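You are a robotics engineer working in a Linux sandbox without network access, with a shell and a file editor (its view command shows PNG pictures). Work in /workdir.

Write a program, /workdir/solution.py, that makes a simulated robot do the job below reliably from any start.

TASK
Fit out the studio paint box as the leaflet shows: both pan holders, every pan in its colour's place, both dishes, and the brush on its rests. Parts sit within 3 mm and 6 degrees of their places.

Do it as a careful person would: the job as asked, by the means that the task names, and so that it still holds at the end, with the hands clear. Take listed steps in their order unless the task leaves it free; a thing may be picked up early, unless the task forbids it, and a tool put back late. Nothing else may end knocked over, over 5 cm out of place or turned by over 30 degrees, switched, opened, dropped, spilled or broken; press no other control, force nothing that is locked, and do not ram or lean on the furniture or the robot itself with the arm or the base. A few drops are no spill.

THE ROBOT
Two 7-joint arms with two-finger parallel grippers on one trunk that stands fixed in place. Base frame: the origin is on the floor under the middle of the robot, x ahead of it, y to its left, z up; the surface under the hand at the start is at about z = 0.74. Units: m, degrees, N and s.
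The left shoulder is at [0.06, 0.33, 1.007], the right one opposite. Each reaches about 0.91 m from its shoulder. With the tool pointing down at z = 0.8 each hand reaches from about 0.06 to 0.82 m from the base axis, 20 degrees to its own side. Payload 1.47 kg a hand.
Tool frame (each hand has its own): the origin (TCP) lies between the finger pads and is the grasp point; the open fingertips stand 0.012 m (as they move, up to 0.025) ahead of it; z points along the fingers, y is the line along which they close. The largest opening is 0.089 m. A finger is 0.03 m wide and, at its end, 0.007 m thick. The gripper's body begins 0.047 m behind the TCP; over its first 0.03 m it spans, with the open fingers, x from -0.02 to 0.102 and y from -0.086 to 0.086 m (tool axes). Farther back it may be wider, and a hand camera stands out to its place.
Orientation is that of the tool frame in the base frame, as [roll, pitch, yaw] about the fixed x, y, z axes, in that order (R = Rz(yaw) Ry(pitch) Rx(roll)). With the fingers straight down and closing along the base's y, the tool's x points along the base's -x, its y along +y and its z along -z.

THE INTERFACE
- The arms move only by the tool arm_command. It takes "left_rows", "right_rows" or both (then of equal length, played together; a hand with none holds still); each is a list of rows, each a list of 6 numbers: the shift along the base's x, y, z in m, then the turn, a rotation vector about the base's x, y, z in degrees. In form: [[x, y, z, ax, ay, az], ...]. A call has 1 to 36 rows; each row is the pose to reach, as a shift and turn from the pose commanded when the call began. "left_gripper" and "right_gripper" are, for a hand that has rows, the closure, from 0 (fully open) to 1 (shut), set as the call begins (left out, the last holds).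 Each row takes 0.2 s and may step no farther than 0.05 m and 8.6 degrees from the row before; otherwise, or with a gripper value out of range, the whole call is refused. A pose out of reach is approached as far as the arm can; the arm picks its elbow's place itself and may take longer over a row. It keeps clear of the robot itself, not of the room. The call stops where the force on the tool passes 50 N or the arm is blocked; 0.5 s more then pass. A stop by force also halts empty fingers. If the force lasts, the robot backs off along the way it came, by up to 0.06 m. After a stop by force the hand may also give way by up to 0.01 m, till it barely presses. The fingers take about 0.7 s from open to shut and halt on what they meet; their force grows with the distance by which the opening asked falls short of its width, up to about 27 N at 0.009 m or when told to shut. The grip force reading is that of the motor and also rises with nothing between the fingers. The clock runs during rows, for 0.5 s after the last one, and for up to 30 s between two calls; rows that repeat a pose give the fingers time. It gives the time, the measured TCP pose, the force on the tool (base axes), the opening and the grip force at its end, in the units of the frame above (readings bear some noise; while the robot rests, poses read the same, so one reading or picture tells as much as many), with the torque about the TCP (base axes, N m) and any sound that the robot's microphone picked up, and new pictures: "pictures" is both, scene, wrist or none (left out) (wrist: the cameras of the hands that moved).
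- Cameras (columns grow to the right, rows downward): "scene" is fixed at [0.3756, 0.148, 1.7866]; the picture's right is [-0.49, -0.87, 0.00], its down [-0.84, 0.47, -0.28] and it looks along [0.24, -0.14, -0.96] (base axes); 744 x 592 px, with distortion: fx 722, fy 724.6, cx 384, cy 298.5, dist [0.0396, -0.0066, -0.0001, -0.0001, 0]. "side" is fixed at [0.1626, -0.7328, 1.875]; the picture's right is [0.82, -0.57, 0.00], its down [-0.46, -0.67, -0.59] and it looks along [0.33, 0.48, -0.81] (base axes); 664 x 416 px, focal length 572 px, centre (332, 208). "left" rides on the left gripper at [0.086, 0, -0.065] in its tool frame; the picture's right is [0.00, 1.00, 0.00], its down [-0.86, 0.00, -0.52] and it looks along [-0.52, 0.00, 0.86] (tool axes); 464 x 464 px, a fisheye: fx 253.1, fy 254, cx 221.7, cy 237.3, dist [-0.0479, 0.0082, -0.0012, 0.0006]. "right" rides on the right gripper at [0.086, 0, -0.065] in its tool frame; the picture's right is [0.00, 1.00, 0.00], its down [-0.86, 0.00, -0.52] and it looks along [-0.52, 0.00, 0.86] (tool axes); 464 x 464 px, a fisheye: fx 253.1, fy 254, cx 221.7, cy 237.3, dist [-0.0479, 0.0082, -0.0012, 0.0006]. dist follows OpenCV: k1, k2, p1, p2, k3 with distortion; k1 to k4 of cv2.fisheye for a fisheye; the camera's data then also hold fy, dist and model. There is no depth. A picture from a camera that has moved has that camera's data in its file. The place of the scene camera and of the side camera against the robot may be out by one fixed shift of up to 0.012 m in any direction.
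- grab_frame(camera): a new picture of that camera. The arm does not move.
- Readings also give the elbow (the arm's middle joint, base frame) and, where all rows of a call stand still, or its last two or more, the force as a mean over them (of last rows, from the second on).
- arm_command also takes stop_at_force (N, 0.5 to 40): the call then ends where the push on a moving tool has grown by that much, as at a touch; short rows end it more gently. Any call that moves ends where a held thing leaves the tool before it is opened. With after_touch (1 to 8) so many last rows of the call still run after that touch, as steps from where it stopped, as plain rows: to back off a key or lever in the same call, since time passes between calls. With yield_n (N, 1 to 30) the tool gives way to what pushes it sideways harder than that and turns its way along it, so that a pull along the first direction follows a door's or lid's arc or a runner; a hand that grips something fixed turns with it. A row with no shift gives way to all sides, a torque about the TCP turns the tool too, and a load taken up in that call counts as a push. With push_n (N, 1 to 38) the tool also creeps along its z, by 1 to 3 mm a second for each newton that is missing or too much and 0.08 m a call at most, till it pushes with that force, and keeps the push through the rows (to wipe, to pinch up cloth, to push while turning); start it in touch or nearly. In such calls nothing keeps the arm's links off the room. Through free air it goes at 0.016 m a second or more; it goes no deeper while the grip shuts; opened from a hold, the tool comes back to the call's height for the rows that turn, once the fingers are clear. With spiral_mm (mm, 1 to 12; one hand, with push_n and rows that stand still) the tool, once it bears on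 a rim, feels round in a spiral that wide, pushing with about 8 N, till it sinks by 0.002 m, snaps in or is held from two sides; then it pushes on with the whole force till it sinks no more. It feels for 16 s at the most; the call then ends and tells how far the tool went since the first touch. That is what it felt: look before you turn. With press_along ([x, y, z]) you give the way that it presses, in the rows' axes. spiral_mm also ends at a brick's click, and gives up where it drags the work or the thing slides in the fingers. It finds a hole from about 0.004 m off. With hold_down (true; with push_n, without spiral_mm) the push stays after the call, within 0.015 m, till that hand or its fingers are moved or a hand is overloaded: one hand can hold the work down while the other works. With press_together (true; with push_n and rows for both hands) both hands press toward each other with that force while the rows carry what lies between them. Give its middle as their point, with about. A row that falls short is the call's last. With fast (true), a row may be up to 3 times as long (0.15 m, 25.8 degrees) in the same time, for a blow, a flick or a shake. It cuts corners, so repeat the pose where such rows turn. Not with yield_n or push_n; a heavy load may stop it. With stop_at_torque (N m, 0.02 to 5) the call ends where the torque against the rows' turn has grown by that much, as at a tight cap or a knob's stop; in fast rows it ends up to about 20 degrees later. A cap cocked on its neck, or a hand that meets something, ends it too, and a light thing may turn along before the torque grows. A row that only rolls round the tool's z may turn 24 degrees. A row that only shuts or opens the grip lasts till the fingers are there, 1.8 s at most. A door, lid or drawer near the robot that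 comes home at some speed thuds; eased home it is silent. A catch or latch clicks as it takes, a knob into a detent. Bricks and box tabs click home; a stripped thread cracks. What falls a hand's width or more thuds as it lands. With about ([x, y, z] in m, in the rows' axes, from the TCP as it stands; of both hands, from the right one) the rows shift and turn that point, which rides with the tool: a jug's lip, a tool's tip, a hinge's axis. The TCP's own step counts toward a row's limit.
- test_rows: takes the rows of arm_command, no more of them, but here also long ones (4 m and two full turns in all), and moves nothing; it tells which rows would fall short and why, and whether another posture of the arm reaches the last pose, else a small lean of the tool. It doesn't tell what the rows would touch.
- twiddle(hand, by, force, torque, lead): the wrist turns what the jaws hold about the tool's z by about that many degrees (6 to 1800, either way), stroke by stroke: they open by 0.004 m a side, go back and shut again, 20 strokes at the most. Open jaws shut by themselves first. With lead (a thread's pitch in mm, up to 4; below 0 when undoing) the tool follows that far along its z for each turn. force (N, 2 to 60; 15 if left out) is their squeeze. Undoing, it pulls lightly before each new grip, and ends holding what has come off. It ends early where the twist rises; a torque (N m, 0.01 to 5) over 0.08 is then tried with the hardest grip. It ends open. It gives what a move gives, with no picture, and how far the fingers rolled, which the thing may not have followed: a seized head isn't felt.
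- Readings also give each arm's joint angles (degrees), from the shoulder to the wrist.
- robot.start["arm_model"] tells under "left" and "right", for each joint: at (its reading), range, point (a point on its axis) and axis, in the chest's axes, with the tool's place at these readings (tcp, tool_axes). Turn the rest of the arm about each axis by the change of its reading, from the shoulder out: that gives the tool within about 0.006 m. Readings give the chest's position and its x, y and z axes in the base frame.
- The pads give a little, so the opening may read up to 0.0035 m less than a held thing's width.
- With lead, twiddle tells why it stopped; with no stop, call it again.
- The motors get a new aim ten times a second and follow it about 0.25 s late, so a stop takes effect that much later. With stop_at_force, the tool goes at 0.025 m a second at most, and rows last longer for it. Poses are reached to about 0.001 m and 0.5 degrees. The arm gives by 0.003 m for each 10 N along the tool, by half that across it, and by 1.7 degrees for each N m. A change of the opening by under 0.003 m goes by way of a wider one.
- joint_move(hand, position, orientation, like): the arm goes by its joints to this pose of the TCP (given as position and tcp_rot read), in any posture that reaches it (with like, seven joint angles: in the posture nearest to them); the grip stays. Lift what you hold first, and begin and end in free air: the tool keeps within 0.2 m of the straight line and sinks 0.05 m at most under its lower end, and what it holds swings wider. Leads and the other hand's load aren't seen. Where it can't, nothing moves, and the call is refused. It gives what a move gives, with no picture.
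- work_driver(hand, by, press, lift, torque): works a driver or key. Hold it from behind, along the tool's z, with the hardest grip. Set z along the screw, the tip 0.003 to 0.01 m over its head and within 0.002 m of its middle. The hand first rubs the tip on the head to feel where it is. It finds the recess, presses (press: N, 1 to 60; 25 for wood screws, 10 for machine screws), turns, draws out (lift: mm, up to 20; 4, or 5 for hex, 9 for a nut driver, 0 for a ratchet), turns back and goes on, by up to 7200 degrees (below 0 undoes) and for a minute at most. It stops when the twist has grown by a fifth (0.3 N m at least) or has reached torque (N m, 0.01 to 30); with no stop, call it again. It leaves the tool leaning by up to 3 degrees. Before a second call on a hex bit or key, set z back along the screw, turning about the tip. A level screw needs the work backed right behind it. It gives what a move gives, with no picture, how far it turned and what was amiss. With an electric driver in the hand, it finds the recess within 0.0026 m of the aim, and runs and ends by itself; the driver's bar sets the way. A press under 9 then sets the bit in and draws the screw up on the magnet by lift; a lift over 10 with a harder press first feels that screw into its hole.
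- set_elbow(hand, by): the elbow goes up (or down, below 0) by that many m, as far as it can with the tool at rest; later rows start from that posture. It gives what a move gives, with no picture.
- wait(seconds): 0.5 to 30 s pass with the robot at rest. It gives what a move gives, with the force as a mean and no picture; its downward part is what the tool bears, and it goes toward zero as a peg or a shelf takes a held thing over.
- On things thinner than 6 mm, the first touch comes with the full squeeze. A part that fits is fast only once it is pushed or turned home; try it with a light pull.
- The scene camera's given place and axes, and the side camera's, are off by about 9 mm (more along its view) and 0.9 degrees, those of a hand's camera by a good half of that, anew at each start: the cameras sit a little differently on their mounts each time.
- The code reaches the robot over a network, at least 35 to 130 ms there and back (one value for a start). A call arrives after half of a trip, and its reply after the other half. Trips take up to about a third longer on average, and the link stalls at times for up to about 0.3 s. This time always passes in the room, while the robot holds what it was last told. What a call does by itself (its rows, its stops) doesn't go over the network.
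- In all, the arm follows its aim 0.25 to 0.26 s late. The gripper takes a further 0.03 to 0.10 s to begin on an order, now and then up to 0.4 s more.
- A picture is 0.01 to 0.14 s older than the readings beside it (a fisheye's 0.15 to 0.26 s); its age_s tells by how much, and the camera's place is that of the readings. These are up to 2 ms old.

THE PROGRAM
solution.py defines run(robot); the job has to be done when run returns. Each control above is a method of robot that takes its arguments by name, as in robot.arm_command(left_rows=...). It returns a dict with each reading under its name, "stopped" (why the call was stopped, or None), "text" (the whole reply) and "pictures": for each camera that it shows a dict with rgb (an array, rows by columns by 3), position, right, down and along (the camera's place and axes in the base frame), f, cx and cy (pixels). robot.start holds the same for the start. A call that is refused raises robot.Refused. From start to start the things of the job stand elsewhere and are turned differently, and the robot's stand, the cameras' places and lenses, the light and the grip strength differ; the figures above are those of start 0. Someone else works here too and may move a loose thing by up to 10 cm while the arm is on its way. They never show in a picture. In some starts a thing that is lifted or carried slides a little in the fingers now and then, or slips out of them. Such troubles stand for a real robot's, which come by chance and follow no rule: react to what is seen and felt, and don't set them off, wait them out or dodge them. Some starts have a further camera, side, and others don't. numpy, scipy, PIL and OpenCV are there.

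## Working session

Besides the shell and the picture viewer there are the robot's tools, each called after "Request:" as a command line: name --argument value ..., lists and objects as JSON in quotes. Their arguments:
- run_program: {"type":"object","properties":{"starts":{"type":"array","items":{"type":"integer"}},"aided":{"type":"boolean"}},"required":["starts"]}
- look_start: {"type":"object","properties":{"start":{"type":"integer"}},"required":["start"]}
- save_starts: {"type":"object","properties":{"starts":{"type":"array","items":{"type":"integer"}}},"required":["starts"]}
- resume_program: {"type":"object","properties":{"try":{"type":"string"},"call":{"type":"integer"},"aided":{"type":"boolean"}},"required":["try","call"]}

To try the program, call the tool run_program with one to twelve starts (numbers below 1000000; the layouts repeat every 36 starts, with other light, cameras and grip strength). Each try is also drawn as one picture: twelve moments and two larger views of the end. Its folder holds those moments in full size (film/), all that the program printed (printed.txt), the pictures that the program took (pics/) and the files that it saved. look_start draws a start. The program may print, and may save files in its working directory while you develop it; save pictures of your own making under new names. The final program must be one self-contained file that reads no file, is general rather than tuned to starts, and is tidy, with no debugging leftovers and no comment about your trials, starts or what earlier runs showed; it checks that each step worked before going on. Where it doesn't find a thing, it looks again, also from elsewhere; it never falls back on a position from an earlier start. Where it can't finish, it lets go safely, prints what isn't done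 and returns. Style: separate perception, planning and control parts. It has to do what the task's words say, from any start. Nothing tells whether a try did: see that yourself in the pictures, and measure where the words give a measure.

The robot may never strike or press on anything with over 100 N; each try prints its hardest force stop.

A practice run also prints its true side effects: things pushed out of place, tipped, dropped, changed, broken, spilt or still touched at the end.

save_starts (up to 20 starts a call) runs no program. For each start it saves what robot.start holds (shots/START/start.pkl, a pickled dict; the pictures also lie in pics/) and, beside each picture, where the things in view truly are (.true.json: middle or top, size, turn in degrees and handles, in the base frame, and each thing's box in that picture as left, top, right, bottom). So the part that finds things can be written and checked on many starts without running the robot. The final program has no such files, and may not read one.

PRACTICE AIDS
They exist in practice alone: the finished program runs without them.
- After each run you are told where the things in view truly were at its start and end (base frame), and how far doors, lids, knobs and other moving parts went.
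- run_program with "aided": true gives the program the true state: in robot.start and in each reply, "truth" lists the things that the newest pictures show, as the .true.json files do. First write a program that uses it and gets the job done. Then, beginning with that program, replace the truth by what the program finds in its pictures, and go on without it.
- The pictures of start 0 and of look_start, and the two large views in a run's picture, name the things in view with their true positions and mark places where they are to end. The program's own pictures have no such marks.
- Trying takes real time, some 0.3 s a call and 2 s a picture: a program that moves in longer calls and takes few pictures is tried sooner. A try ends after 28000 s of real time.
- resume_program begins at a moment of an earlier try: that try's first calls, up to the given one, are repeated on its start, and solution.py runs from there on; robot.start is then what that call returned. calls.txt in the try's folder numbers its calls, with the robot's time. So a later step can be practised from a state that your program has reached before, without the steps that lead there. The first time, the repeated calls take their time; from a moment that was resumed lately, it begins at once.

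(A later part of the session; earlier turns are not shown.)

```bash
cd /workdir; cat src/28_scene.py
```

```text
# ----------------------------------------------------------------------------------------------
# Perception: the scene as a whole
# ----------------------------------------------------------------------------------------------

def refit(thing, pictures, moves, cover, contents=()):
    """A thing's pose in these pictures, if it is within a few mm of where it was, and how well they show it.

    The edges of its `contents` stand in for those that they hide.
    """
    if not pictures:
        return thing.frame, 0.0
    if thing.shape not in PANS:
        edges = Edges.join(thing.shape.edges, *[c.shape.edges.at(inverse(thing.frame) @ c.frame) for c in contents])
        return fit(edges, thing.frame, pictures, moves, (5, 3, 2), cover)
    rough, fine = (PanScore(pictures, thing.position, slack, bool(thing.seat)) for slack in (1 * MM, 0.3 * MM))
    frames, _ = rough.climb(thing.shape, thing.frame[None], 1 * MM, 3, moves, rounds=3, count=60)
    frames, scores = fine.climb(thing.shape, frames, 0.5 * MM, 2, moves, rounds=4, count=60)
    by_paint, share = fit(thing.shape.edges, frames[0], pictures, moves, (2.5, 1.5), cover)
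    return by_paint if share > 0.45 and lean_of(thing.frame) < 60 else frames[0], scores[0]


def stands_proud(thing, quality, pictures, cover):
    """Whether the pictures show a part clearly better with an edge on the rim of its hollow than lying in it."""
    leans = [(0, 0, 0), (9, 0, 0), (-9, 0, 0), (0, 12, 0), (0, -12, 0)]
    guesses = above(thing.frame, 2 * MM) @ pose(turn=leans if thing.shape in PANS else leans[:1])
    frame, rating = max((refit(replace(thing, frame=guess), pictures, FREE, cover) for guess in guesses),
                        key=lambda match: match[1])
    body = thing.shape.solids[0]
    rise = (body.at(frame).corners() - body.at(thing.frame).corners())[..., 2].max()
    note("proud", thing.shape.name, rise / MM, rating - quality, inverse(thing.frame) @ frame)
    return rise > 3.3 * MM and rating > quality + 0.11


def ground(table):
    return Solids.spanning((-500, 2000, -2000, 2000, -40, 0)).at(level(0, 0, table))


def solids_of(things):
    return Solids.join([thing.solids for thing in things])


class Scene:
    """What is on the table and where, and which part is meant for which place."""

    FAINT, SEEN, CLEAR, SURE = 0.1, 0.3, 0.47, 0.55

    def __init__(self, box, leaflet, paints):
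        self.box, self.leaflet, self.paints = box, leaflet, paints
        self.table = box.position[2] - BOX.size[2]
        self.mats, self.stands, self.parts, self.clutter = [], [], [], Solids()
        self.misses = []

    def _bearers(self):
        return [self.box] + self.mats + [part for part in self.fitted() if part.shape in HOLDERS]

    def _things(self):
        return [self.box, self.leaflet] + self.mats + self.stands + self.parts

    def floors(self):
        """The surfaces on which a part may lie flat."""
        return Solids.join([ground(self.table)] + [thing.solids[0] for thing in self._bearers()])

    def obstacles(self, without=None):
        """Everything that stands on those surfaces."""
        bearers = self._bearers()
        return Solids.join([self.clutter] + [thing.solids[1:] if thing in bearers else thing.solids
                                             for thing in self._things() if thing is not without])

    def _kit(self):
        """The box with what sits in it, the surfaces that have hollows being as low as those."""
        bearers = self._bearers()
        return Solids.join([Solids.join([thing.solids[0].at(pose(-HOLLOW * UP)), thing.solids[1:]])
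                            if thing in bearers else thing.solids for thing in [self.box] + self.fitted()])

    def _surroundings(self):
        """What a loose pan may rest against, other than its like."""
        things = [self.leaflet] + self.mats + self.stands + [part for part in self.loose() if part.shape not in PANS]
        return Solids.join([ground(self.table), self._kit(), solids_of(things)])

    def cover(self, without=None):
        """What may hide a thing from a camera."""
        return solids_of([self.leaflet] + [part for part in self.parts if part is not without])

    def seated(self, place):
        return next((part for part in self.parts if part.seat is place), None)

    def fitted(self):
        """The parts that sit in their places, the holders first."""
        return sorted((part for part in self.parts if part.seat), key=lambda part: part.seat.step)

    def loose(self):
        return [part for part in self.parts if not part.seat]

    def empty_places(self):
        return [place for place in PLACES if not self.seated(place)]

    def base_of(self, place):
        """The thing that takes the part for this place."""
        return place.within and self.seated(place.within) or self.box

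    def target(self, place):
        base = self.base_of(place)
        return base.frame @ (place.frame if base is self.box else inverse(place.within.frame) @ place.frame)

    def lies_at(self, part, place):
        return np.linalg.norm(part.position - origin(self.target(place))) < 8 * MM

    def doubtful(self, part):
        """Whether a part needs a closer look before it is gripped."""
        plain = part.shape in PANS and part.upright and part.quality > self.SURE and not self._missed(part)
        plain = plain and not np.isfinite(self.box.solids.top(part.position)[0])
        return not (part.inspected or plain)

    def _missed(self, part):
        return any(np.linalg.norm(part.position - miss) < 4 * MM for miss in self.misses)

    def _misfit(self, part, place):
        """Below 0 if this part may be the one for this place."""
        misfit = 0.2 - part.quality + 0.05 * np.linalg.norm(part.position - origin(self.target(place)))
        if part.shape not in PANS:
            return misfit
        apart = 0.1 if part.tint is None else tint_distance(part.tint[None], self.paints[place.shape])[0, place.pocket]
        if lean_of(part.frame) > 60:
            apart = 0.4 * min(apart, 0.25)
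        return misfit + 3 * apart if apart < 0.14 else 1.0

    def choice(self):
        """The loose part that is meant for each empty place."""
        places, parts = self.empty_places(), self.loose()
        misfits = np.array([[self._misfit(part, place) if part.shape is place.shape else 1.0 for part in parts]
                            for place in places]).reshape(len(places), len(parts))
        pairs = zip(*linear_sum_assignment(np.minimum(misfits, 0)))
        return {places[i]: parts[j] for i, j in pairs if misfits[i, j] < 0}

    def _likely(self):
        """The chosen parts, and for each pan's place that has none the two faint matches that come nearest."""
        chosen = self.choice()
        likely = list(chosen.values())
        faint = [part for part in self.loose() if part.shape in PANS and part.quality < self.CLEAR and part not in likely]
        for place in self.empty_places():
            if place.shape in PANS and place not in chosen:
                misfits = np.array([self._misfit(part, place) for part in faint])
                likely += [faint[n] for n in np.argsort(misfits)[:2] if misfits[n] < 0.22]
        return likely

    def blockers(self, place, part):
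        """The other loose parts that lie on or right beside a place."""
        return [other for other in self.loose() if other is not part
                and other.solids.clearance(place.shape.solids, self.target(place)) < 10 * MM]

    def neighbours(self, part):
        """The other loose parts that may keep the hand from a part."""
        return [other for other in self.loose()
                if other is not part and other.solids.distances(part.position).min() < 60 * MM]

    def _shift(self, thing, frame):
        """Give a thing a new pose; the box and what sits in it move as one."""
        kit, motion = [self.box] + self.fitted(), frame @ inverse(thing.frame)
        for moved in kit if thing in kit else [thing]:
            moved.frame = motion @ moved.frame

    def track(self, thing, picture, hidden=Solids()):
        """Bring a thing's place up to date from one close picture; false if it isn't there."""
        pans = [part for part in self.fitted() if thing.seat and part.seat.within is thing.seat]
        frame, quality = refit(thing, [picture], SLIDING, Solids.join([self.cover(thing), hidden]), pans)
        note("track", thing, frame, quality)
        if quality < self.SEEN or np.linalg.norm(origin(frame) - thing.position) > 5 * MM:
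            return False
        if thing.shape is BRUSH:  # One view along the brush tells little of where its ends are.
            frame = frame @ pose([-(inverse(thing.frame) @ frame)[0, 3], 0, 0])
        self._shift(thing, frame)
        return True

    def sight(self, part, picture):
        """Track a part before it is gripped. If it was missed here before and then found again, it is only hidden."""
        if self.track(part, picture) or self._missed(part):
            return True
        self.misses.append(part.position)
        return False

    def confirm(self, part, place, pictures, closely=False):
        """Whether these pictures show the part sitting in this place; it is marked accordingly.

        Only close pictures from several sides tell whether it is all the way down.
        """
        target, cover = self.target(place), self.cover(part)
        top = pose([0, 0, part.shape.size[2] / 2])
        views = best_pictures(pictures, origin(target @ top), 5)
        frame, quality = refit(Thing(part.shape, target, seat=place), views, SLIDING, cover)
        offset, tint = inverse(target) @ frame, part.tint
        sits = (quality > self.SEEN and np.linalg.norm(origin(offset)) < 2.3 * MM
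                and abs(wrap(yaw_of(offset), part.shape.period)) < 6)
        if sits and part.shape in PANS:
            tint = colour_at(origin(frame @ top), views)
            sits = tint_distance(tint[None], self.paints[part.shape])[0, place.pocket] < 0.16
            note("tint", place.name, tint_distance(tint[None], self.paints[part.shape])[0].round(2))
        if sits and closely and len(views) > 1:
            sits = not stands_proud(Thing(part.shape, frame, seat=place), quality, views, cover)
        note("confirm", place.name, sits, len(views), offset, quality)
        if sits:
            part.seat, part.frame, part.tint = place, frame, tint
        else:
            part.unseat()
        return sits

    def check_kit(self, pictures, closely=False):
        """Find the box again, and confirm all that sat in it; closely, also that no two colours are mixed up."""
        self._follow_box(pictures)
        for part in self.fitted():
            self.confirm(part, part.seat, pictures, closely)
        for shape in PANS if closely else ():
            pans = [part for part in self.fitted() if part.shape is shape]
            tints = np.reshape([pan.tint for pan in pans], (-1, 3))
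            apart = tint_distance(tints, self.paints[shape][[pan.seat.pocket for pan in pans]])
            rows, columns = linear_sum_assignment(apart)
            if np.trace(apart) > apart[rows, columns].sum() + 0.06:
                for row in rows[rows != columns]:
                    pans[row].unseat()

    def match_again(self, part, pictures):
        """Put what close pictures show of a part in its stead."""
        self.parts.remove(part)
        floors = self.floors()
        if part.shape in PANS:
            found = match_pan(part.position, pictures, floors, self._kit(), self._surroundings(), part)
        elif part.shape is DISH:
            found = match_dish(part.position, pictures, floors)
        else:
            found = match_long_thing(part.shape, level(*part.position[:2], self.table, yaw_of(part.frame)), pictures)
        note("again", part, found)
        if found.quality > (self.CLEAR if part.shape is DISH else self.SEEN):
            self.parts.append(replace(found, inspected=True))

    def update(self, pictures, thorough=False):
        """Find everything anew in an overview; a thorough search also tries what only one picture hints at."""
        self.parts = self.fitted()
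        self.check_kit(pictures)
        unsure, self.parts = self.loose(), self.fitted()
        self.mats = find_mats(pictures, self.table)
        self._find_long_parts(pictures)
        self._find_small_parts(pictures, 1 if thorough else 2)
        likely = self._likely()
        self.parts = [part for part in self.parts if part.seat or part in likely or part.quality > self.CLEAR]
        self.parts += [part for part in unsure if solids_of(self.loose()).distances(part.position).min(initial=1) > 0]
        self.clutter = find_clutter(pictures, self.table, solids_of(self._things()))

    def _follow_box(self, pictures):
        """Find the box again; what sits in it goes with it."""
        frame, quality = refit(self.box, best_pictures(pictures, self.box.position, 8), SLIDING, self.cover())
        note("box", self.box, frame, quality)
        if quality < 0.5 and (box := find_box(pictures, self.table)):
            views = best_pictures(pictures, box.position, 8)
            for guess in box.frame @ spin(2, np.array([0, 180])):
                cover = solids_of(self.fitted()).at(guess @ inverse(self.box.frame))
                frame, quality = max((frame, quality), fit(BOX.edges, guess, views, SLIDING, (8, 5, 3, 2), cover),
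                                     key=lambda match: match[1])
        self._shift(self.box, frame)

    def _find_long_parts(self, pictures):
        """The holders and the brush, and the stands on which they were laid out."""
        known = solids_of([self.leaflet] + self.parts)
        for shapes, hue in ((HOLDERS, "holder"), ((BRUSH,), "brush")):
            missing = [shape for shape in shapes if all(part.shape is not shape for part in self.parts)]
            if missing:
                self.parts += find_long_things(missing, hue, pictures, self.table, ground(self.table), known)
        cradles = [Thing(CRADLE, part.frame @ pose([0, 0, -11 * MM])) for part in self.loose()
                   if part.shape is BRUSH and part.position[2] - self.floors().top(part.position)[0] > 8 * MM]
        self.stands = cradles or [stand for stand in self.stands if stand.shape is CRADLE]
        if not any(part.shape in HOLDERS for part in self.loose()):
            known = solids_of([self.leaflet, self.box] + self.parts + self.stands)
            beds = solids_of(self.mats).grown(30 * MM)
            self.stands += find_long_things([STRIP, STRIP], "strip", pictures, self.table, beds, known)

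    def _find_small_parts(self, pictures, votes):
        floors = self.floors()
        cover = solids_of([self.leaflet] + self.parts)
        patches = [even_patches(picture, floors, cover) for picture in pictures]
        missing = sum(place.shape is DISH for place in self.empty_places())
        if missing:
            dishes = [match_dish(spot, pictures, floors) for spot in agreed_spots(patches, (350, 2600), 16 * MM, 1)]
            self.parts += apart_from_each_other([dish for dish in dishes if dish.quality > 0.42])[:missing]
        spots = agreed_spots(patches, (25, 560), 9 * MM, votes)
        taken = solids_of(self.fitted() + [part for part in self.loose() if part.shape is DISH])
        for on_parts in (False, True):
            if any(place.shape in PANS and place not in self.choice() for place in self.empty_places()):
                self._find_pans([spot for spot in spots if np.isfinite(taken.top(spot)[0]) == on_parts], pictures)

    def _find_pans(self, spots, pictures):
        floors, kit, solids, pans = self.floors(), self._kit(), self._surroundings(), []
        for spot in spots:
            if not np.isfinite(solids_of([pan for pan in pans if pan.quality > 0.5]).top(spot)[0]):
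                pans.append(match_pan(spot, pictures, floors, kit, solids))
        self.parts += apart_from_each_other([pan for pan in pans if pan.quality > self.FAINT])


def apart_from_each_other(things):
    """The best matches first, without those that lie inside a better one."""
    kept = []
    for thing in sorted(things, key=lambda thing: -thing.quality):
        if solids_of(kept).distances(thing.position).min(initial=1) > 4 * MM:
            kept.append(thing)
    return kept
```

```bash
cd /workdir; cat src/26_pans.py src/24_find.py
```

```text
# ----------------------------------------------------------------------------------------------
# Perception: pans and dishes, found where a small patch of even colour has a closed border
# ----------------------------------------------------------------------------------------------

def even_patches(picture, floors, cover):
    """Where such patches lie if they are a pan's height over the ground, and their areas (mm2)."""
    image = cv2.GaussianBlur(picture.image, (0, 0), 0.8)
    slope = np.sqrt(sum(cv2.Sobel(image, -1, *way) ** 2 for way in ((1, 0), (0, 1))).mean(2)) / 8 / (image.mean(2) + 0.4)
    patches = []
    for limit in (0.015, 0.035):
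        even = (slope < limit) | (picture.camera.mask(picture.opening) == 0)
        _, _, stats, middles = cv2.connectedComponentsWithStats(even.astype(np.uint8), connectivity=4)
        compact = (stats[:, 4] >= 8) & (stats[:, 4] > 0.3 * stats[:, 2] * stats[:, 3])
        patches.append(np.c_[middles, stats[:, 4]][compact])
    patches = np.concatenate(patches)
    rays = rotate(picture.frame, picture.camera.rays(patches[:, :2]))
    rays, counts = rays[rays[:, 2] < -0.45], patches[rays[:, 2] < -0.45, 2]
    points = np.tile(origin(floors.frames[0]), (len(rays), 1))
    for _ in range(3):
        ranges = (floors.top(points) + 11 * MM - picture.eye[2]) / rays[:, 2]
        points = picture.eye + rays * ranges[:, None]
    areas = counts * (ranges / picture.camera.focal[0] / MM) ** 2 / -rays[:, 2]
    within = np.all((WORK_AREA[0] < points[:, :2]) & (points[:, :2] < WORK_AREA[1]), axis=1)
    return np.c_[points, areas][within & (ranges < 0.42) & ~cover.hide(picture.eye, points)]


def agreed_spots(patches, areas, radius, least):
    """Where at least so many pictures have a patch whose area lies within these bounds, the surest first."""
    kept = [p[(areas[0] < p[:, 3]) & (p[:, 3] < areas[1]), :3] for p in patches]
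    points, sources = np.concatenate(kept), np.repeat(np.arange(len(kept)), [len(k) for k in kept])
    together = np.linalg.norm(points[:, None, :2] - points[:, :2], axis=2) < radius
    votes = np.array([len(set(sources[row])) for row in together], int)
    spots = []
    for index in np.argsort(-votes)[:np.sum(votes >= least)]:
        spot = points[together[index]].mean(0)
        if all(np.linalg.norm((spot - other)[:2]) > 1.25 * radius for other in spots):
            spots.append(spot)
    return spots


def match_dish(spot, pictures, floors):
    """The dish that the pictures show best near a spot: about level, or else tipped steeply against something."""
    views = best_pictures(pictures, spot, 5)
    rough, fine = EdgeScore(views, 2.0), EdgeScore(views)

    def search(first, frames):
        frames, _ = rough.climb(DISH.edges, first.best(DISH.edges, frames, 5), 1.5 * MM, 7, rounds=3, count=30)
        frames, _ = fine.climb(DISH.edges, frames, 0.7 * MM, 4, rounds=4, count=30)
        return level_or_leaning(DISH, frames[0], views)

    shifts = np.arange(-10, 11, 2.5) * MM
    x, y, lift = grid(shifts, shifts, np.arange(4, 20, 3) * MM)
    dish = search(rough, level(spot[0] + x, spot[1] + y, floors.top(spot) + lift))
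    tops = floors.top(spot + 3 * np.c_[x, y, 0 * x])
    if dish.quality > 0.55 or np.ptp(tops) < 2 * MM:
        return dish
    shifts = np.arange(-14, 15, 4) * MM
    x, y, lift, yaw, lean = grid(shifts, shifts, np.arange(16, 32, 5) * MM, np.arange(0, 360, 30), [28, 48])
    tipped = search(EdgeScore(views[:3], 2.8), level(spot[0] + x, spot[1] + y, tops.min() + lift, yaw) @ spin(1, lean))
    return max(dish, tipped, key=lambda match: match.quality)


LEANS = pose(turn=[[(25, 0, 0), (-25, 0, 0), (0, 35, 0), (0, -35, 0)],
                   [(25, 28, 0), (-25, 28, 0), (25, -28, 0), (-25, -28, 0)]])
TIPPINGS = np.stack(grid([0, 14, -14], [0, 14, -14], [0]), 1)


def depth_below(shape, frame):
    """How far a shape's body reaches below its origin at this pose."""
    return np.abs(frame[..., 2, :3]) @ shape.size / 2


def levelled(frame):
    """The same pose, but lying flat on a face if it very nearly does."""
    axis = frame[:3, np.abs(frame[2, :3]).argmax()]
    turn = turn_between(axis * np.sign(axis[2]), UP)
    return nudge(frame, turn=turn) if np.linalg.norm(turn) < 7 else frame


def match_pan(spot, pictures, floors, kit, solids, guess=None):
    """The pan that the pictures show best near a spot: level on any face, or leaning where the ground is uneven.

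    Over the `kit` it may also lie in a hollow, or on what is already there. With a `guess` the pictures are
    close ones, which also tell a pan that has stopped halfway in tipping over.
    """
    shifts = (np.arange(-9, 10, 3) if guess else np.arange(-6, 7, 3)) * MM
    x, y, yaw = grid(shifts, shifts, np.arange(0, 180, 15))
    around = np.c_[x, y, 0 * x]
    solids, floor, in_kit = solids.near(spot, 0.15), floors.top(spot + around), kit.top(spot)[0]
    levels = [(floor, 0)] + [(in_kit, 0.15 * (in_kit > floor.max() + MM))] * int(np.isfinite(in_kit))
    tops = np.array([bed.top(spot + 3 * around[::12]) for bed in (floors, solids)])
    lowest, uneven = tops.min(1).mean(), np.ptp(tops) > 2 * MM
    middle = np.r_[spot[:2], floor.max() + 10 * MM]
    views = best_pictures(pictures, middle, 5, solids)
    rough, fine = PanScore(views[:3], middle, 1.5 * MM), PanScore(views, middle)
    found = [Thing(HALF_PAN, pose(spot), 0.0)]

    def search(shape, frames, moves, rounds, doubt):
        frames = frames[solids.near(spot, 40 * MM).distances(origin(frames)).min(0, initial=1) > 4 * MM]
        if len(frames):
            frames, _ = rough.climb(shape, rough.best(shape, frames, 4), 1.4 * MM, 6, moves, rounds, 6 * rounds)
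            frames, scores = fine.climb(shape, frames[:2], 0.7 * MM, 3, moves, rounds, 8 * rounds)
            sunk = max(-solids.clearance(shape.solids, frames[0]) - 2.5 * MM, 0)
            found.append(Thing(shape, levelled(frames[0]), scores[0] - doubt - 0.15 * sunk / MM))

    for shape in PANS:
        for lie, (z, doubt) in itertools.product(pose(turn=LIES[:3]), levels):
            search(shape, level(spot[0] + x, spot[1] + y, z + depth_below(shape, lie), yaw) @ lie, SLIDING, 3, doubt)
        for leans in LEANS if uneven else ():
            search(shape, np.concatenate([level(spot[0] + x, spot[1] + y, lowest + depth_below(shape, lean), yaw) @ lean
                                          for lean in leans]), FREE, 5, 0.12)
    for seed in (guess, max(found, key=lambda pan: pan.quality)) if guess else ():
        for frames in np.array_split(nudge(seed.frame, turn=TIPPINGS), 3):
            search(seed.shape, frames, FREE, 6, 0 if np.isfinite(in_kit) else 0.12)
    pan = read_paint(max(found, key=lambda pan: pan.quality), pictures, solids)
    if guess and 1 < lean_of(pan.frame) < 60:
        by_paint, share = fit(pan.shape.edges, pan.frame, views, FREE, (2.5, 1.5), solids)
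        pan.frame = levelled(by_paint) if share > 0.6 else pan.frame
    return pan


def read_paint(pan, pictures, solids):
    """Tell a pan's painted face from its white base, by colour or by a lighter rim; the pan is turned over to suit.

    Of a pan on edge only the lowest rim tells, whose inner wall catches the light.
    """
    on_edge = abs(lean_of(pan.frame) - 90) < 30
    along, side = grid([-0.5, 0, 0.5], [-1, 1])
    border = np.r_[np.c_[along, side], np.c_[side, along]]
    rings = np.array([np.c_[border * (pan.shape.size[:2] / 2 - inset), np.full(len(border), pan.shape.size[2] / 2)]
                      for inset in np.array([5.5, 3.2, 2.6, 2] if on_edge else [4, 2, 1.3, 0.65, 0]) * MM])

    def look(frame):
        normal, points = frame[:3, 2], transform(frame, rings)
        spot = points[0].mean(0) + 3 * MM * (UP - normal * normal[2])
        views = best_pictures([p for p in pictures if unit(p.eye - spot) @ normal > 0.3], spot, 5, solids)
        if not views:
            return 0.08, frame, None
        tint = colour_at(spot, views)
        points = points[:, np.argsort(points[-1, :, 2])[:3]] if on_edge else points
        light = np.array([sample(p.image, p.project(points)).mean(2) for p in views]) + 0.02
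        lighter = np.median(np.quantile(light[:, 1:].max(1) / light[:, 0], 0.35, axis=1))
        note("paint", saturation(tint), lighter)
        return saturation(tint) + max(lighter - 1, 0), frame, tint

    _, pan.frame, pan.tint = max(look(pan.frame), look(pan.frame @ spin(1, 180)), key=lambda side: side[0])
    return pan


def tint_distance(a, b):
    """Between every colour of a (rows) and of b (columns): mostly by hue, a little by lightness."""
    a, b = (np.c_[c / (c.sum(1, keepdims=True) + 0.01), 0.15 * np.log(c.mean(1) + 0.05)] for c in (a, b))
    return np.linalg.norm(a[:, None] - b, axis=2)


# ----------------------------------------------------------------------------------------------
# Perception: the large things, found by their colours
# ----------------------------------------------------------------------------------------------

def balance_colours(camera, pictures):
    """Scale a camera's channels so that the table, which fills most of its pictures, reads 1."""
    values = np.concatenate([p.rgb[camera.mask(p.opening) > 0][::37] for p in pictures if p.camera is camera])
    lightness = values.sum(1, dtype=float)
    camera.balance = (1 / np.median(values[lightness > np.median(lightness)], 0)).astype(np.float32)


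def mosaic(pictures, points, layer=lambda picture: picture.image, focus=4):
    """What the pictures show at these points, the near and steep views counting most."""
    points = points.astype(np.float32)
    total, weight = 0.0, 1e-9
    for picture in pictures:
        pixels, sight = picture.project(points), picture.eye.astype(np.float32) - points
        share = picture.shows(pixels) * (0.25 * sight[..., 2] / np.einsum("...i,...i", sight, sight)) ** focus
        total = total + sample(layer(picture), pixels) * share[..., None]
        weight = weight + share
    return total / weight[..., None]


def hue_mask(colours, red, blue):
    """Where the ratios of red and of blue to green lie within these bounds."""
    green = colours[..., 1] + 1e-3
    r, b = colours[..., 0] / green, colours[..., 2] / green
    return ((red[0] < r) & (r < red[1]) & (blue[0] < b) & (b < blue[1]) & (green > 0.05)).astype(np.float32)


HUES = {"box": ((1.1, 1.6), (0.72, 1.05)), "mat": ((0.6, 0.94), (1.02, 1.2)), "holder": ((0.9, 1.05), (1.13, 1.5)),
        "brush": ((1.1, 1.6), (0.0, 0.65)), "table": ((0.93, 1.07), (0.92, 1.07)), "print": ((1.25, 2.0), (0.7, 1.1)),
        "strip": ((1.05, 1.4), (0.55, 0.92))}
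WORK_AREA = np.array([[0.2, -0.68], [1.0, 0.68]])


class Chart:
    """A grid over the table, for pictures from straight above; rows run along x."""

    def __init__(self, cell):
        self.cell = cell
        self.xy = np.stack(np.meshgrid(*(np.arange(*ends, cell) for ends in WORK_AREA.T), indexing="ij"), -1)

    def points(self, z):
        return np.concatenate([self.xy, np.full(self.xy.shape[:2] + (1,), z)], -1)

    def footprint(self, solids):
        mask = np.zeros(self.xy.shape[:2], np.uint8)
        for corners in solids.corners():
            cells = np.round((corners[:, :2] - self.xy[0, 0]) / self.cell)[:, ::-1].astype(np.int32)
            cv2.fillConvexPoly(mask, cv2.convexHull(cells), 1)
        return mask

    def best_rectangle(self, mask, size, border):
        """The place and yaw where a rectangle holds most of the mask, with least of it just outside."""
        reach = int((np.hypot(*size[:2]) / 2 + border) / self.cell)
        x, y = np.mgrid[-reach:reach + 1, -reach:reach + 1] * self.cell
        best = -np.inf, None, None
        for yaw in np.arange(0, 180, 4.0):
            c, s = np.cos(np.radians(yaw)), np.sin(np.radians(yaw))
            outside = np.maximum(np.abs(c * x + s * y) - size[0] / 2, np.abs(c * y - s * x) - size[1] / 2)
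            inner, outer = outside < 0, (outside >= 0) & (outside < border)
            response = cv2.filter2D(mask, -1, inner / inner.sum() - outer / outer.sum(), borderType=cv2.BORDER_CONSTANT)
            if response.max() > best[0]:
                best = response.max(), self.xy.reshape(-1, 2)[response.argmax()], yaw
        return best


def find_box(pictures, table):
    chart = Chart(4 * MM)
    top = table + BOX.size[2]
    wood = hue_mask(mosaic(pictures, chart.points(top)), *HUES["box"])
    cover, place, yaw = chart.best_rectangle(wood, BOX.size, 16 * MM)
    if cover < 0.25:
        return None
    frames = level(*place, top, yaw + np.array([0, 180]))
    score = EdgeScore(best_pictures(pictures, origin(frames[0]), 8), width=2.5)
    frames, scores = score.climb(BOX.edges, frames, 4 * MM, 2, SLIDING)
    return Thing(BOX, frames[0], scores[0])


def calibrate(cameras, pictures, box):
    """Fit the cameras' mounts and the box's pose together, trying the box either way round."""
    views = [p for camera in cameras
             for p in best_pictures([p for p in pictures if p.camera is camera], box.position, 9)]
    outline = Edges.outline(rectangle(*BOX.size[:2] / MM), 0)
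    frame, _ = fit(outline, box.frame, views, LEVEL, (16, 12, 8, 5, 3), cameras=cameras)
    frames = frame @ spin(2, np.array([0, 180]))
    frame = frames[EdgeScore(views, width=1.8)(BOX.edges, frames).argmax()]
    box.frame, box.quality = fit(BOX.edges, frame, views, LEVEL, (3, 2, 1.5, 1.5), cameras=cameras)


def find_mats(pictures, table):
    chart = Chart(4 * MM)
    top = table + MAT.size[2]
    colours = mosaic(pictures, chart.points(top))
    mask = np.maximum(hue_mask(colours, *HUES["mat"]), hue_mask(colours, *HUES["holder"]))
    mats = []
    while True:
        cover, place, yaw = chart.best_rectangle(mask, MAT.size, 16 * MM)
        if cover < 0.5:
            return mats
        guess = level(*place, top - MAT.size[2] / 2, yaw)
        views = best_pictures(pictures, origin(guess), 8)
        frames, _ = EdgeScore(views, width=2.5).climb(MAT.edges, guess[None], 5 * MM, 2, SLIDING, count=100)
        mats.append(Thing(MAT, *fit(MAT.edges, frames[0], views, SLIDING)))
        mask[chart.footprint(mats[-1].solids) > 0] = 0


def find_leaflet(pictures, table):
    """Slide the board's plane away from the robot until its two large brown panels appear on it."""
    cell = 6 * MM
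    depths, sideways, heights = np.arange(0.6, 1.0, cell), np.arange(-0.5, 0.5, cell), np.arange(0, 0.13, cell)
    boards = level(depths, 0, table, -90)
    u, v = np.meshgrid(sideways, heights)
    points = transform(boards @ LEAFLET_SLOPE, np.c_[u.ravel(), v.ravel(), 0 * u.ravel()])
    brown = mosaic(pictures, points, lambda p: hue_mask(p.image, *HUES["print"])[..., None].repeat(2, 2), focus=2)
    u, v = np.meshgrid(np.arange(-35, 36) * cell / MM, heights / MM)
    panels = sum((x0 < u) & (u < x1) & (y0 < v) & (v < y1) for x0, x1, y0, y1 in LEAFLET_PANELS).astype(np.float32)
    fits = np.array([cv2.matchTemplate(layer, panels - panels.mean(), cv2.TM_CCORR)[0]
                     for layer in brown[..., 0].reshape(len(depths), len(heights), -1).astype(np.float32)])
    i, j = np.unravel_index(fits.argmax(), fits.shape)
    frame = boards[i] @ pose([sideways[j + 35], 0, 0])
    views = best_pictures(pictures, origin(frame @ LEAFLET_SLOPE @ pose([0.05, 0.06, 0])), 6)
    frames, _ = EdgeScore(views, width=3).climb(LEAFLET.edges, frame[None], 6 * MM, 2, SLIDING, count=150)
    leaflet = Thing(LEAFLET, *fit(LEAFLET.edges, frames[0], views, SLIDING, (5, 3, 2)))
    return leaflet if leaflet.quality > 0.3 else None


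def read_leaflet(pictures, leaflet):
    """The colour that the leaflet's view from above shows in each pocket, for each size of pan."""
    paints = {}
    for row in ROWS:
        pockets = np.c_[pocket_places(row.count), np.full(row.count, row.y)]
        spots = np.c_[LEAFLET_PLAN_MIDDLE + LEAFLET_PLAN_SCALE * pockets, np.zeros(row.count)] * MM
        spots = transform(leaflet.frame @ LEAFLET_SLOPE, spots)
        paints[row.pan] = np.array([colour_at(spot, best_pictures(pictures, spot, 3)) for spot in spots]) / LEAFLET_SHADE
    return paints


def colour_at(point, views):
    """The colour there; the darker readings count most, since glare only lightens."""
    patch = np.stack(grid([-1, 0, 1], [-1, 0, 1]), -1)
    readings = [sample(p.image, p.project(point[None]) + patch).mean(0) for p in views]
    return np.quantile(readings or [[0, 0, 0]], 0.35, axis=0)


def find_long_things(shapes, hue, pictures, table, beds, known):
    """One thing for each of these shapes: long patches of their colour, each matched in every way it can lie.

    They are sought on the `beds`, but not where `known` things stand.
    """
    chart = Chart(3 * MM)
    free = chart.footprint(beds) > chart.footprint(known)
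    masks = {z: hue_mask(mosaic(pictures, chart.points(z)), *HUES[hue]) * free for z in table + np.array([12, 25]) * MM}
    matches, smallest = [], shapes[-1]
    for _ in range(len(shapes) + 3):
        missing = Counter(shapes) - Counter(thing.shape for thing in matches if thing.quality > 0.6)
        cover, place, yaw, z = max(((*chart.best_rectangle(mask, smallest.size, 12 * MM), z)
                                    for z, mask in masks.items()), key=lambda patch: patch[0])
        if cover < 0.2 or not missing:
            break
        guess, views = level(*place, table, yaw), best_pictures(pictures, np.r_[place, z], 5)
        matches.append(max((match_long_thing(shape, guess, views) for shape in missing), key=lambda t: t.quality))
        for mask in masks.values():
            mask[chart.footprint(smallest.solids.at(guess).grown(8 * MM)) > 0] = 0
    matches = sorted((thing for thing in matches if thing.quality > 0.4), key=lambda thing: -thing.quality)
    return [thing for shape, count in Counter(shapes).items()
            for thing in [match for match in matches if match.shape is shape][:count]]


def match_long_thing(shape, guess, views):
    """A holder, strip or brush as it lies, at any height over a level guess on the table."""
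    if shape is BRUSH:
        turns = spin(2, np.tile([0, 180], 3)) @ spin(1, np.repeat([0, 9, -9], 2))
    else:
        turns = pose(turn=[(0, 0, 0)] + [(0, 5, 0), (0, -5, 0), (20, 0, 0), (-20, 0, 0), (40, 0, 0), (-40, 0, 0)]
                     * (shape in HOLDERS))
    shifts = pose(np.stack(grid(np.arange(-12, 13, 4), np.arange(-9, 10, 3), np.arange(5, 34, 3.5)), 1) * MM)
    rough, fine = EdgeScore(views, width=2.2), EdgeScore(views)
    frames = np.concatenate([rough.best(shape.edges, guess @ shifts @ turn, 6 if lean_of(turn) < 1 else 2)
                             for turn in turns])
    frames, _ = rough.climb(shape.edges, frames, 2 * MM, 1.5, rounds=3, count=25)
    frames, _ = fine.climb(shape.edges, frames[:8], 1 * MM, 0.8, rounds=3, count=25)
    return level_or_leaning(shape, frames[0], views)


def level_or_leaning(shape, frame, views):
    """Fit a shape from this guess; it counts as level unless leaning fits clearly better."""
    leaning, _ = fit(shape.edges, frame, views, FREE)
    leaning = shape.edges.facing(leaning, origin(leaning) + UP)
    flat, _ = fit(shape.edges, level(*origin(leaning), yaw_of(leaning)), views, LEVEL)
    scores = EdgeScore(views)(shape.edges, np.array([flat, leaning]))
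    return Thing(shape, leaning, scores[1]) if scores[1] > scores[0] + 0.04 else Thing(shape, flat, scores[0])


def find_clutter(pictures, table, known):
    """Whatever else covers a wide patch of the table, or is no table at all, as low and high blocks."""
    chart = Chart(6 * MM)
    colours = mosaic(pictures, chart.points(table + 5 * MM))
    other = (hue_mask(colours, *HUES["table"]) == 0) & (chart.footprint(known.grown(8 * MM)) == 0)
    other = cv2.morphologyEx(other.astype(np.uint8), cv2.MORPH_CLOSE, np.ones((2, 2)))
    other &= cv2.dilate(cv2.morphologyEx(other, cv2.MORPH_OPEN, np.ones((7, 7))), np.ones((7, 7)))
    spans = []
    for mask, height in ((other, 12), (cv2.erode(other, np.ones((5, 5))), 45)):
        for x, row in zip(chart.xy[::2, 0, 0] / MM, mask[::2]):
            ends = (np.flatnonzero(np.diff(np.r_[0, row, 0])) - 0.5) * chart.cell + chart.xy[0, 0, 1]
            spans += [(x - 6, x + 6, y0, y1, 0, height) for y0, y1 in ends.reshape(-1, 2) / MM]
    return Solids.spanning(*spans).at(level(0, 0, table))
```

```bash
cd /workdir; cat src/30_reach.py src/32_grips.py src/34_plan.py
```

```text
# ----------------------------------------------------------------------------------------------
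# Planning: what the arms can reach
# ----------------------------------------------------------------------------------------------

def tool_pose(position, yaw, tilt=0.0):
    """Fingers down; yaw 0 has the camera on the robot's side, and a tilt over 0 raises it."""
    return pose(position) @ spin(2, yaw) @ spin(1, 180.0 + np.asarray(tilt))


class Reach:
    """One arm with its elbow up: which tool poses suit it, and how it turns between them."""

    STRETCH_MARGIN = 10 * MM
    NEAREST_WRIST = 0.2
    LEAST_BEND = 14.0
    MOST_TWIST = 138.0
    TRUNK_MARGIN = 0.19
    MOST_CROSSING = 0.28

    def __init__(self, model, chest):
        points, axes = np.array(model["point"]) + chest, np.array(model["axis"])
        along = np.array(model["tool_axes"])[2]
        self.shoulder, self.outward = points[1], np.sign(points[1, 1])
        self.upper = np.linalg.norm(points[3] - points[1])
        self.fore = np.linalg.norm(points[5] - points[3])
        self.skew = np.arccos(abs(unit(points[5] - points[3]) @ axes[4]))
        to_tool = model["tcp"] + chest - points[5]
        self.length = to_tool @ along
        self.offset = np.linalg.norm(to_tool - self.length * along)
        self.signs = np.sign(axes[0][2]), -np.sign(axes[6] @ along)

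    def bearing(self, position):
        d = position - self.shoulder
        return np.degrees(np.arctan2(d[..., 1], d[..., 0]))

    def posture(self, tools):
        """The wrist's place and distance from the shoulder, its bend, and the last joint's twist."""
        along = tools[..., :3, 2]
        back = origin(tools) - self.length * along
        forearm = unit((origin(tools) - self.shoulder) * [1, 1, 0]) + UP * 0.5
        for _ in range(5):
            outward = unit(forearm - along * dot(forearm, along)[..., None])
            wrist = back - self.offset * outward
            d = wrist - self.shoulder
            span = np.linalg.norm(d, axis=-1)
            cosine = (span ** 2 + self.fore ** 2 - self.upper ** 2) / (2 * span * self.fore)
            slope = np.arcsin(d[..., 2] / span) - np.arccos(np.clip(cosine, -1, 1)) - self.skew
            forearm = unit(d * [1, 1, 0]) * np.cos(slope)[..., None] + UP * np.sin(slope)[..., None]
        bend = np.degrees(np.arccos(np.clip(dot(forearm, along), -1, 1)))
        upward = unit(d * [1, 1, 0]) * -np.sin(slope)[..., None] + UP * np.cos(slope)[..., None]
        bend = np.where(dot(along, upward) < 0, bend, -bend)
        x = tools[..., :3, 0]
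        twist = np.degrees(np.arctan2(dot(np.cross(x, outward), along), dot(x, outward)))
        return wrist, span, bend, twist

    def slack(self, tools):
        """How far poses keep from each of the arm's limits; 1 is ample."""
        wrist, span, bend, twist = self.posture(tools)
        return np.stack([(self.upper + self.fore - self.STRETCH_MARGIN - span) / 0.015,
                         (span - self.NEAREST_WRIST) / 0.04,
                         (bend - self.LEAST_BEND) / 12,
                         (self.MOST_TWIST - np.abs(twist)) / 30,
                         (wrist[..., 2] - tools[..., 2, 3] - 0.07) / 0.04,
                         (tools[..., 0, 3] - self.TRUNK_MARGIN) / 0.04,
                         (tools[..., 1, 3] * self.outward + self.MOST_CROSSING) / 0.05])

    def strain(self, tools):
        """0 for an easy pose, about 1 near a limit, and infinite where the margin to one is used up."""
        slack = self.slack(tools)
        strain = np.sum(np.maximum(1 - slack, 0) ** 2 + 8 * np.maximum(-slack, 0), 0)
        return np.where(slack.min(0) < -0.4, np.inf, strain)

    def _coordinates(self, tool):
        tilt = turn_between(-UP, tool[:3, 2])
        yaw = yaw_of(pose(turn=-tilt) @ tool)
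        return np.r_[origin(tool), tilt, wrap(yaw - self.bearing(origin(tool)))]

    def between(self, start, goal):
        """Closely spaced poses on a straight line, turning the way that the last joint allows."""
        a, b = self._coordinates(start), self._coordinates(goal)
        count = 2 + int(max(np.linalg.norm(b[:3] - a[:3]) / 0.008, np.abs(b[3:] - a[3:]).max() / 3))
        c = np.linspace(a, b, count)
        yaw = c[:, 6] + self.bearing(c[:, :3]) + 180
        return nudge(tool_pose(c[:, :3], yaw), turn=c[:, 3:6])

    def joints_like(self, tool):
        """Rough joint angles of the elbow-up posture at a pose."""
        _, _, bend, twist = self.posture(tool)
        return [float(v) for v in (self.signs[0] * self.bearing(origin(tool)), 0, 0, 110, 0, bend,
                                   self.signs[1] * twist)]


# ----------------------------------------------------------------------------------------------
# Planning: grips
# ----------------------------------------------------------------------------------------------

@dataclass
class Handling:
    """How a shape may be held (mm and degrees).

    The fingers close along its y axis turned by one of `jaws`, and lean about that line by one of
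    `pitches`. Their tips pass its middle by one of `depths`, one of `offsets` aside. `area` is the
    contact that makes a firm hold, of which a grip needs the share `least`. A `skew` is a turn away
    from square that the pads undo in closing.
    """
    jaws: tuple
    pitches: Sequence
    offsets: Sequence
    depths: tuple
    area: float
    least: float = 0.35
    skews: tuple = ()
    rolls: tuple = (0,)


PAN_HANDLING = Handling((0, 90), range(0, 360, 6), range(-12, 13, 3), (-6, -4.5, -3, -1.5, 0, 1.5, 3), 80,
                        skews=tuple(skew for a in (12, -12, 24, -24, 36, -36) for skew in ((0, 0, a), (a * 0.7, 0, 0))))
HOLDER_HANDLING = Handling((0,), range(1), range(-24, 25, 8), (-0.7, 0, 1, 2.5, 4), 140, least=0.6,
                           skews=tuple((roll, 0, 0) for roll in (4, -4, 8, -8, 12, -12)))
HANDLING = {FULL_PAN: PAN_HANDLING, HALF_PAN: PAN_HANDLING, FULL_HOLDER: HOLDER_HANDLING, HALF_HOLDER: HOLDER_HANDLING,
            DISH: Handling((0,), range(-30, 31, 10), range(1), (-5, -2, 1), 330),
            BRUSH: Handling((0, 180), range(-20, 21, 10), (0, 2, -2, 8, -8, 16, -16, 24, -24), (1, 2.5, 4, 6), 270,
                            rolls=(0, 10, -10, 20, -20, 30, -30, 40, -40))}


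def symmetries(shape):
    """The turns that leave a shape as it was, and their costs: the same side is best kept uppermost."""
    yaw, roll = grid(np.arange(0, 360, max(shape.period, 15)), HANDLING[shape].rolls)
    return spin(2, yaw) @ spin(0, roll), np.abs(roll) / 15


@dataclass(eq=False)
class Grips:
    """Grips of one width: the tool's poses in the shape's frame as it shuts and as it holds, and their costs."""
    width: float
    opening: float
    square: bool
    picks: np.ndarray
    holds: np.ndarray
    costs: np.ndarray

    @property
    def release(self):
        """The opening that lets go; it clears a holder, on whose edges the fingers could otherwise close."""
        return self.width + 14 * MM


@functools.cache
def grips_for(shape):
    """All sets of grips for a shape, the better ones first."""
    way, sets = HANDLING[shape], []
    pitch, offset, depth = grid(way.pitches, way.offsets, way.depths)
    lean, tip = spin(1, 180.0 + pitch), pose(np.c_[offset, 0 * offset, depth] * MM)
    for jaw in way.jaws:
        length, width, height = np.abs(spin(2, jaw)[:3, :3]) @ shape.size
        u, w = grid((np.arange(40) - 19.5) / 40 * length, (np.arange(20) - 9.5) / 20 * height)
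        face = transform(inverse(lean @ tip), np.c_[u, 0 * u, w])
        beside, tool = np.abs(face[..., 0]) < PAD_HALF_WIDTH, lean @ tip @ pose([0, 0, -tip_reach(width)])
        for skew in ((0, 0, 0),) + way.skews:
            covered = beside & (face[..., 2] < -np.radians(abs(skew[0])) * width / 2)
            firmness = covered.mean(1) * length * height / MM ** 2 / way.area
            lever = np.abs(covered @ u) / np.maximum(covered.sum(1), 1)
            costs = (0.1 + 3 * np.maximum(1 - firmness, 0) ** 2 + (lever / (12 * MM)) ** 2 + (offset / 30) ** 2
                     + depth / 100 + any(skew) * (1 + np.abs(skew) @ [0.12, 0, 0.07]))
            span, firm = np.abs(pose(turn=skew)[1, :3]) @ [length, width, height], firmness > way.least
            picks, holds = spin(2, jaw) @ pose(turn=skew) @ tool[firm], spin(2, jaw) @ tool[firm]
            sets += [Grips(width, span + spare, not any(skew), picks, holds, costs[firm] + extra)
                     for spare, extra in ((14 * MM, 0), (6 * MM, 0.6)) if firm.any()]
    return sorted(sets, key=lambda grips: grips.costs.min())


def squared(held, hold):
    """A part's pose in the tool frame once the pads have lined it up as in `hold`, and centred it."""
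    across = held[:3, :3] @ hold[:3, 1]
    return nudge(held, [0, -held[1, 3], 0], turn_between(across, np.array([0.0, 1.0, 0.0])))


# ----------------------------------------------------------------------------------------------
# Planning: transfers, routes and viewpoints
# ----------------------------------------------------------------------------------------------

def padded_hand(opening, widest=None):
    return Solids.join([finger_solids(opening, widest), HAND_BODY.grown(4 * MM), HAND_CAMERA.grown(4 * MM)])


@dataclass
class Transfer:
    """One pick and place. `pick` and `hold` are tool poses in the part's frame.

    `goal` is the part's pose when it is let go: in the frame of `place`, or of the base if there is none.
    """
    side: str
    part: Thing
    grips: Grips
    pick: np.ndarray
    hold: np.ndarray
    goal: np.ndarray
    cost: float
    place: Place = None

    def holds(self, opening):
        """Whether shut fingers that stand this far apart have the part between them."""
        if self.grips.square:
            return -3.5 * MM < opening - self.grips.width < 2.5 * MM
        return min(self.part.shape.size[:2]) - 3.5 * MM < opening < self.grips.opening


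class Planner:
    """Plans for both arms among these obstacles and floors; the first floor is the table.

    It shuns the tool poses of `failures`, at which a pick has gone wrong.
    """

    MOST_LEAN = 52.0

    def __init__(self, reaches, floors, obstacles=Solids(), failures=()):
        self.reaches, self.floors, self.failures = reaches, floors, failures
        self.table = floors.corners()[0, :, 2].max()
        self.obstacles = Solids.join([floors.at(pose(-3 * MM * UP)), obstacles])

    def _crowding(self, hand, tools):
        """The cost of how close the hand comes to things on its way straight down to these poses."""
        gap = self.obstacles.clearance(hand, above(tools[:, None], np.array([0, 15 * MM, HOVER])), 3.5 * MM).min(1)
        blocked = (gap < 0.2 * MM) | (self.floors.clearance(hand, tools, 1 * MM) < 0.7 * MM)
        return np.where(blocked, np.inf, ((3.5 * MM - gap) / (3 * MM)) ** 2)

    def _wariness(self, tools):
        """The cost of putting the fingertips where they have failed before."""
        tip, cost = pose([0, 0, TIP_REACHES.max()]), 0.0
        for failed in self.failures:
            apart = np.linalg.norm(origin(tools @ tip) - origin(failed @ tip), axis=-1)
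            askew = np.linalg.norm(np.cross(tools[..., :3, 1], failed[:3, 1]), axis=-1)
            cost += 2.5 * np.exp(-(apart / (10 * MM)) ** 2 - (askew / 0.5) ** 2)
        return cost

    def _easiest(self, side, frames, costs, grips, hand):
        """For each grip, which of these poses of the part suits the arm best, and its cost."""
        reach, tools = self.reaches[side], frames[:, None] @ grips
        lean = 180 - lean_of(tools)
        lowest = (tools[..., 2, :3] @ hand.corners().reshape(-1, 3).T).min(-1) + tools[..., 2, 3]
        crossing = np.maximum(-tools[..., 1, 3] * reach.outward, 0)
        total = costs[:, None] + (lean / 35) ** 2 + (crossing / 0.25) ** 2 + self._wariness(tools)
        able = (lean < self.MOST_LEAN) & (lowest > self.table + 0.7 * MM)
        total[~able] = np.inf
        total[able] += np.maximum(reach.strain(tools[able]), reach.strain(above(tools[able])))
        rows, columns = np.argsort(total, 0)[:4], np.arange(len(grips))
        total, tools = total[rows, columns], tools[rows, columns]
        able = np.isfinite(total)
        if able.any():
            total[able] += self._crowding(hand, tools[able])
        return rows[total.argmin(0), columns], total.min(0)

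    def _transfer(self, part, goals, goal_costs, sets):
        """The cheapest way to bring a part to one of these poses, or None."""
        turns, turn_costs = symmetries(part.shape)
        starts, best = part.frame @ turns, None
        for grips, side in itertools.product(sets, SIDES):
            lean = (180 - lean_of(starts[:, None] @ grips.picks)).min(0)
            least = np.where(lean < self.MOST_LEAN, grips.costs + (lean / 35) ** 2, np.inf)
            order = np.argsort(least)[:np.isfinite(least).sum()]
            for batch in np.array_split(order, len(order) // 40 + 1):
                if not len(batch) or best and least[batch[0]] > best.cost - 0.05:
                    break
                start, costs = self._easiest(side, starts, turn_costs, grips.picks[batch],
                                             padded_hand(grips.width, grips.opening))
                costs += grips.costs[batch]
                keep = costs < (best.cost if best else np.inf)
                batch, start, costs = batch[keep], start[keep], costs[keep]
                if not len(batch):
                    continue
                goal, more = self._easiest(side, goals, goal_costs, grips.holds[batch],
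                                           padded_hand(grips.width, grips.release))
                n = np.argmin(costs + more)
                if costs[n] + more[n] < (best.cost if best else np.inf):
                    turn = turns[start[n]]
                    best = Transfer(side, part, grips, turn @ grips.picks[batch[n]], turn @ grips.holds[batch[n]],
                                    goals[goal[n]] @ inverse(turn), costs[n] + more[n])
        return best

    def to_place(self, part, place, target):
        """Straight into its place: only for a part that lies level and can be gripped squarely."""
        if not part.upright:
            return None
        short = (1.2 if part.shape in HOLDERS else 0.2) * MM
        turns, costs = symmetries(part.shape)
        move = self._transfer(part, above(target @ turns, short), costs, [g for g in grips_for(part.shape) if g.square])
        return move and replace(move, goal=inverse(target) @ above(move.goal, -short), place=place)

    def _free_spots(self, shape, yaw):
        """Level poses on the open table that both arms reach easily, a few for each quarter turn, and their costs."""
        x, y = grid(np.arange(0.31, 0.66, 0.03), np.arange(-0.36, 0.37, 0.03))
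        things = self.obstacles[1:]
        spots, costs = [], []
        for quarter in range(4):
            frames = level(x, y, self.table, yaw + 90 * quarter)
            gap = things.clearance(shape.solids, above(frames, shape.size[2] / 2), 60 * MM)
            cost = ((60 * MM - gap) / (30 * MM)) ** 2 + ((x - 0.4) / 0.3) ** 2 + (y / 0.25) ** 2 + 0.2 * (quarter % 2)
            best = [n for n in np.argsort(cost)[:2] if gap[n] > 15 * MM]
            spots.append(frames[best])
            costs.append(cost[best])
        costs = np.concatenate(costs)
        return np.concatenate(spots), costs - costs.min(initial=np.inf)

    def aside(self, part, yaw):
        """Onto the open table, right way up if that can be done, else on any side from which it can be righted."""
        spots, spot_costs = self._free_spots(part.shape, yaw)
        pan = part.shape in PANS
        for lies, most in ((LIES[:1], 30), (LIES[1:5], 12), (LIES[5:], 30))[:3 if pan else 1]:
            angles = most * np.array([0.5, -0.5, 1, -1])
            leans = [(0, 0, 0)] + [lean for a in angles for lean in ((a, 0, 0), (0, a, 0)) if pan]
            spot, lie, lean, drop = grid(range(len(spots)), range(len(lies)), range(len(leans)), [1.2, 3, 5.5])
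            turns = pose(turn=np.array(leans)[lean]) @ pose(turn=np.array(lies)[lie])
            goals = above(spots[spot] @ turns, depth_below(part.shape, turns) + drop * MM)
            costs = spot_costs[spot] + (np.abs(leans).sum(1)[lean] / 35) ** 2 + ((drop - 1.2) / 5) ** 2
            move = len(goals) and self._transfer(part, goals, costs, grips_for(part.shape))
            if move:
                return move
        return None

    def resting_spot(self, move, yaw):
        """Where on the open table a held part can be set down as it is, or None."""
        shape, grips = move.part.shape, move.grips
        spots, costs = self._free_spots(shape, yaw)
        if not len(spots):
            return None
        goals = above(spots, shape.size[2] / 2 + 1.2 * MM)
        best, cost = self._easiest(move.side, goals, costs, move.hold[None], padded_hand(grips.width, grips.release))
        return goals[best[0]] if np.isfinite(cost[0]) else None

    def route(self, side, start, goal, load):
        """A path on which the arm stays within its limits and `load`, in the tool frame, stays clear.

        It is the shortest that leaves as much room as there is at its ends, or else the widest.
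        """
        reach = self.reaches[side]
        room = min(15 * MM, self.obstacles.clearance(load, np.array([start, goal])).min() - 1 * MM)
        slack = min(-0.3, reach.slack(np.array([start, goal])).min() - 0.1)

        def drawn_in(tool, lift, back):
            return nudge(tool, (lift * UP + back * unit((reach.shoulder - origin(tool)) * [1, 1, 0])) * MM)

        detours = [[]] + [[drawn_in(start, *way), drawn_in(goal, *way)]
                          for way in ((30, 0), (50, 30), (80, 80), (120, 0), (140, 140))]
        front = np.array([0.48, 0.4 * reach.shoulder[1], self.table + 0.2])
        detours += [[stops[0], tool_pose(front, 180 + reach.bearing(front)), stops[1]] for stops in detours[1:]]
        best, widest = None, min(room, room / 3)
        for stops in detours:
            stops = [start] + stops + [goal]
            path = np.concatenate([reach.between(a, b) for a, b in zip(stops, stops[1:])])
            if reach.slack(path).min() > slack and (gap := self.obstacles.clearance(load, path).min()) >= widest:
                best, widest = path, gap
                if gap >= room:
                    break
        return best

    def viewpoint(self, side, mount, target, azimuth, slant, distance):
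        """The tool pose from which a hand's camera sees a target most nearly as wished, and its cost.

        The camera is to be at this distance, `slant` degrees from straight above toward `azimuth`.
        """
        reach = self.reaches[side]
        eye = target + (spin(2, azimuth) @ spin(1, slant))[:3, 2] * distance
        turn, tilt, back = grid(np.arange(-180, 180, 15), np.arange(-24, 37, 5), [0, 0.03, 0.06, 0.1])
        eyes = eye + back[:, None] * unit((reach.shoulder - eye) * [1, 1, 0])
        tools = tool_pose(eyes, 180 + azimuth + turn, tilt) @ pose(-origin(mount))
        sight = (tools @ mount)[:, :3, :3] @ [0, -0.26, 0.966]
        aside = np.linalg.norm(turn_between(sight, unit(target - eyes)), axis=1)
        costs = reach.strain(tools) + (aside / 16) ** 2 + np.abs(turn) / 100 + (back / 0.045) ** 2
        best = np.argsort(np.where(aside < 28, costs, np.inf))[:150]
        clear = (self.obstacles.clearance(padded_hand(OPENINGS[-2]), tools[best]) > 15 * MM) & (aside[best] < 28)
        n = best[clear.argmax()]
        return tools[n], costs[n] if clear.any() else np.inf
```

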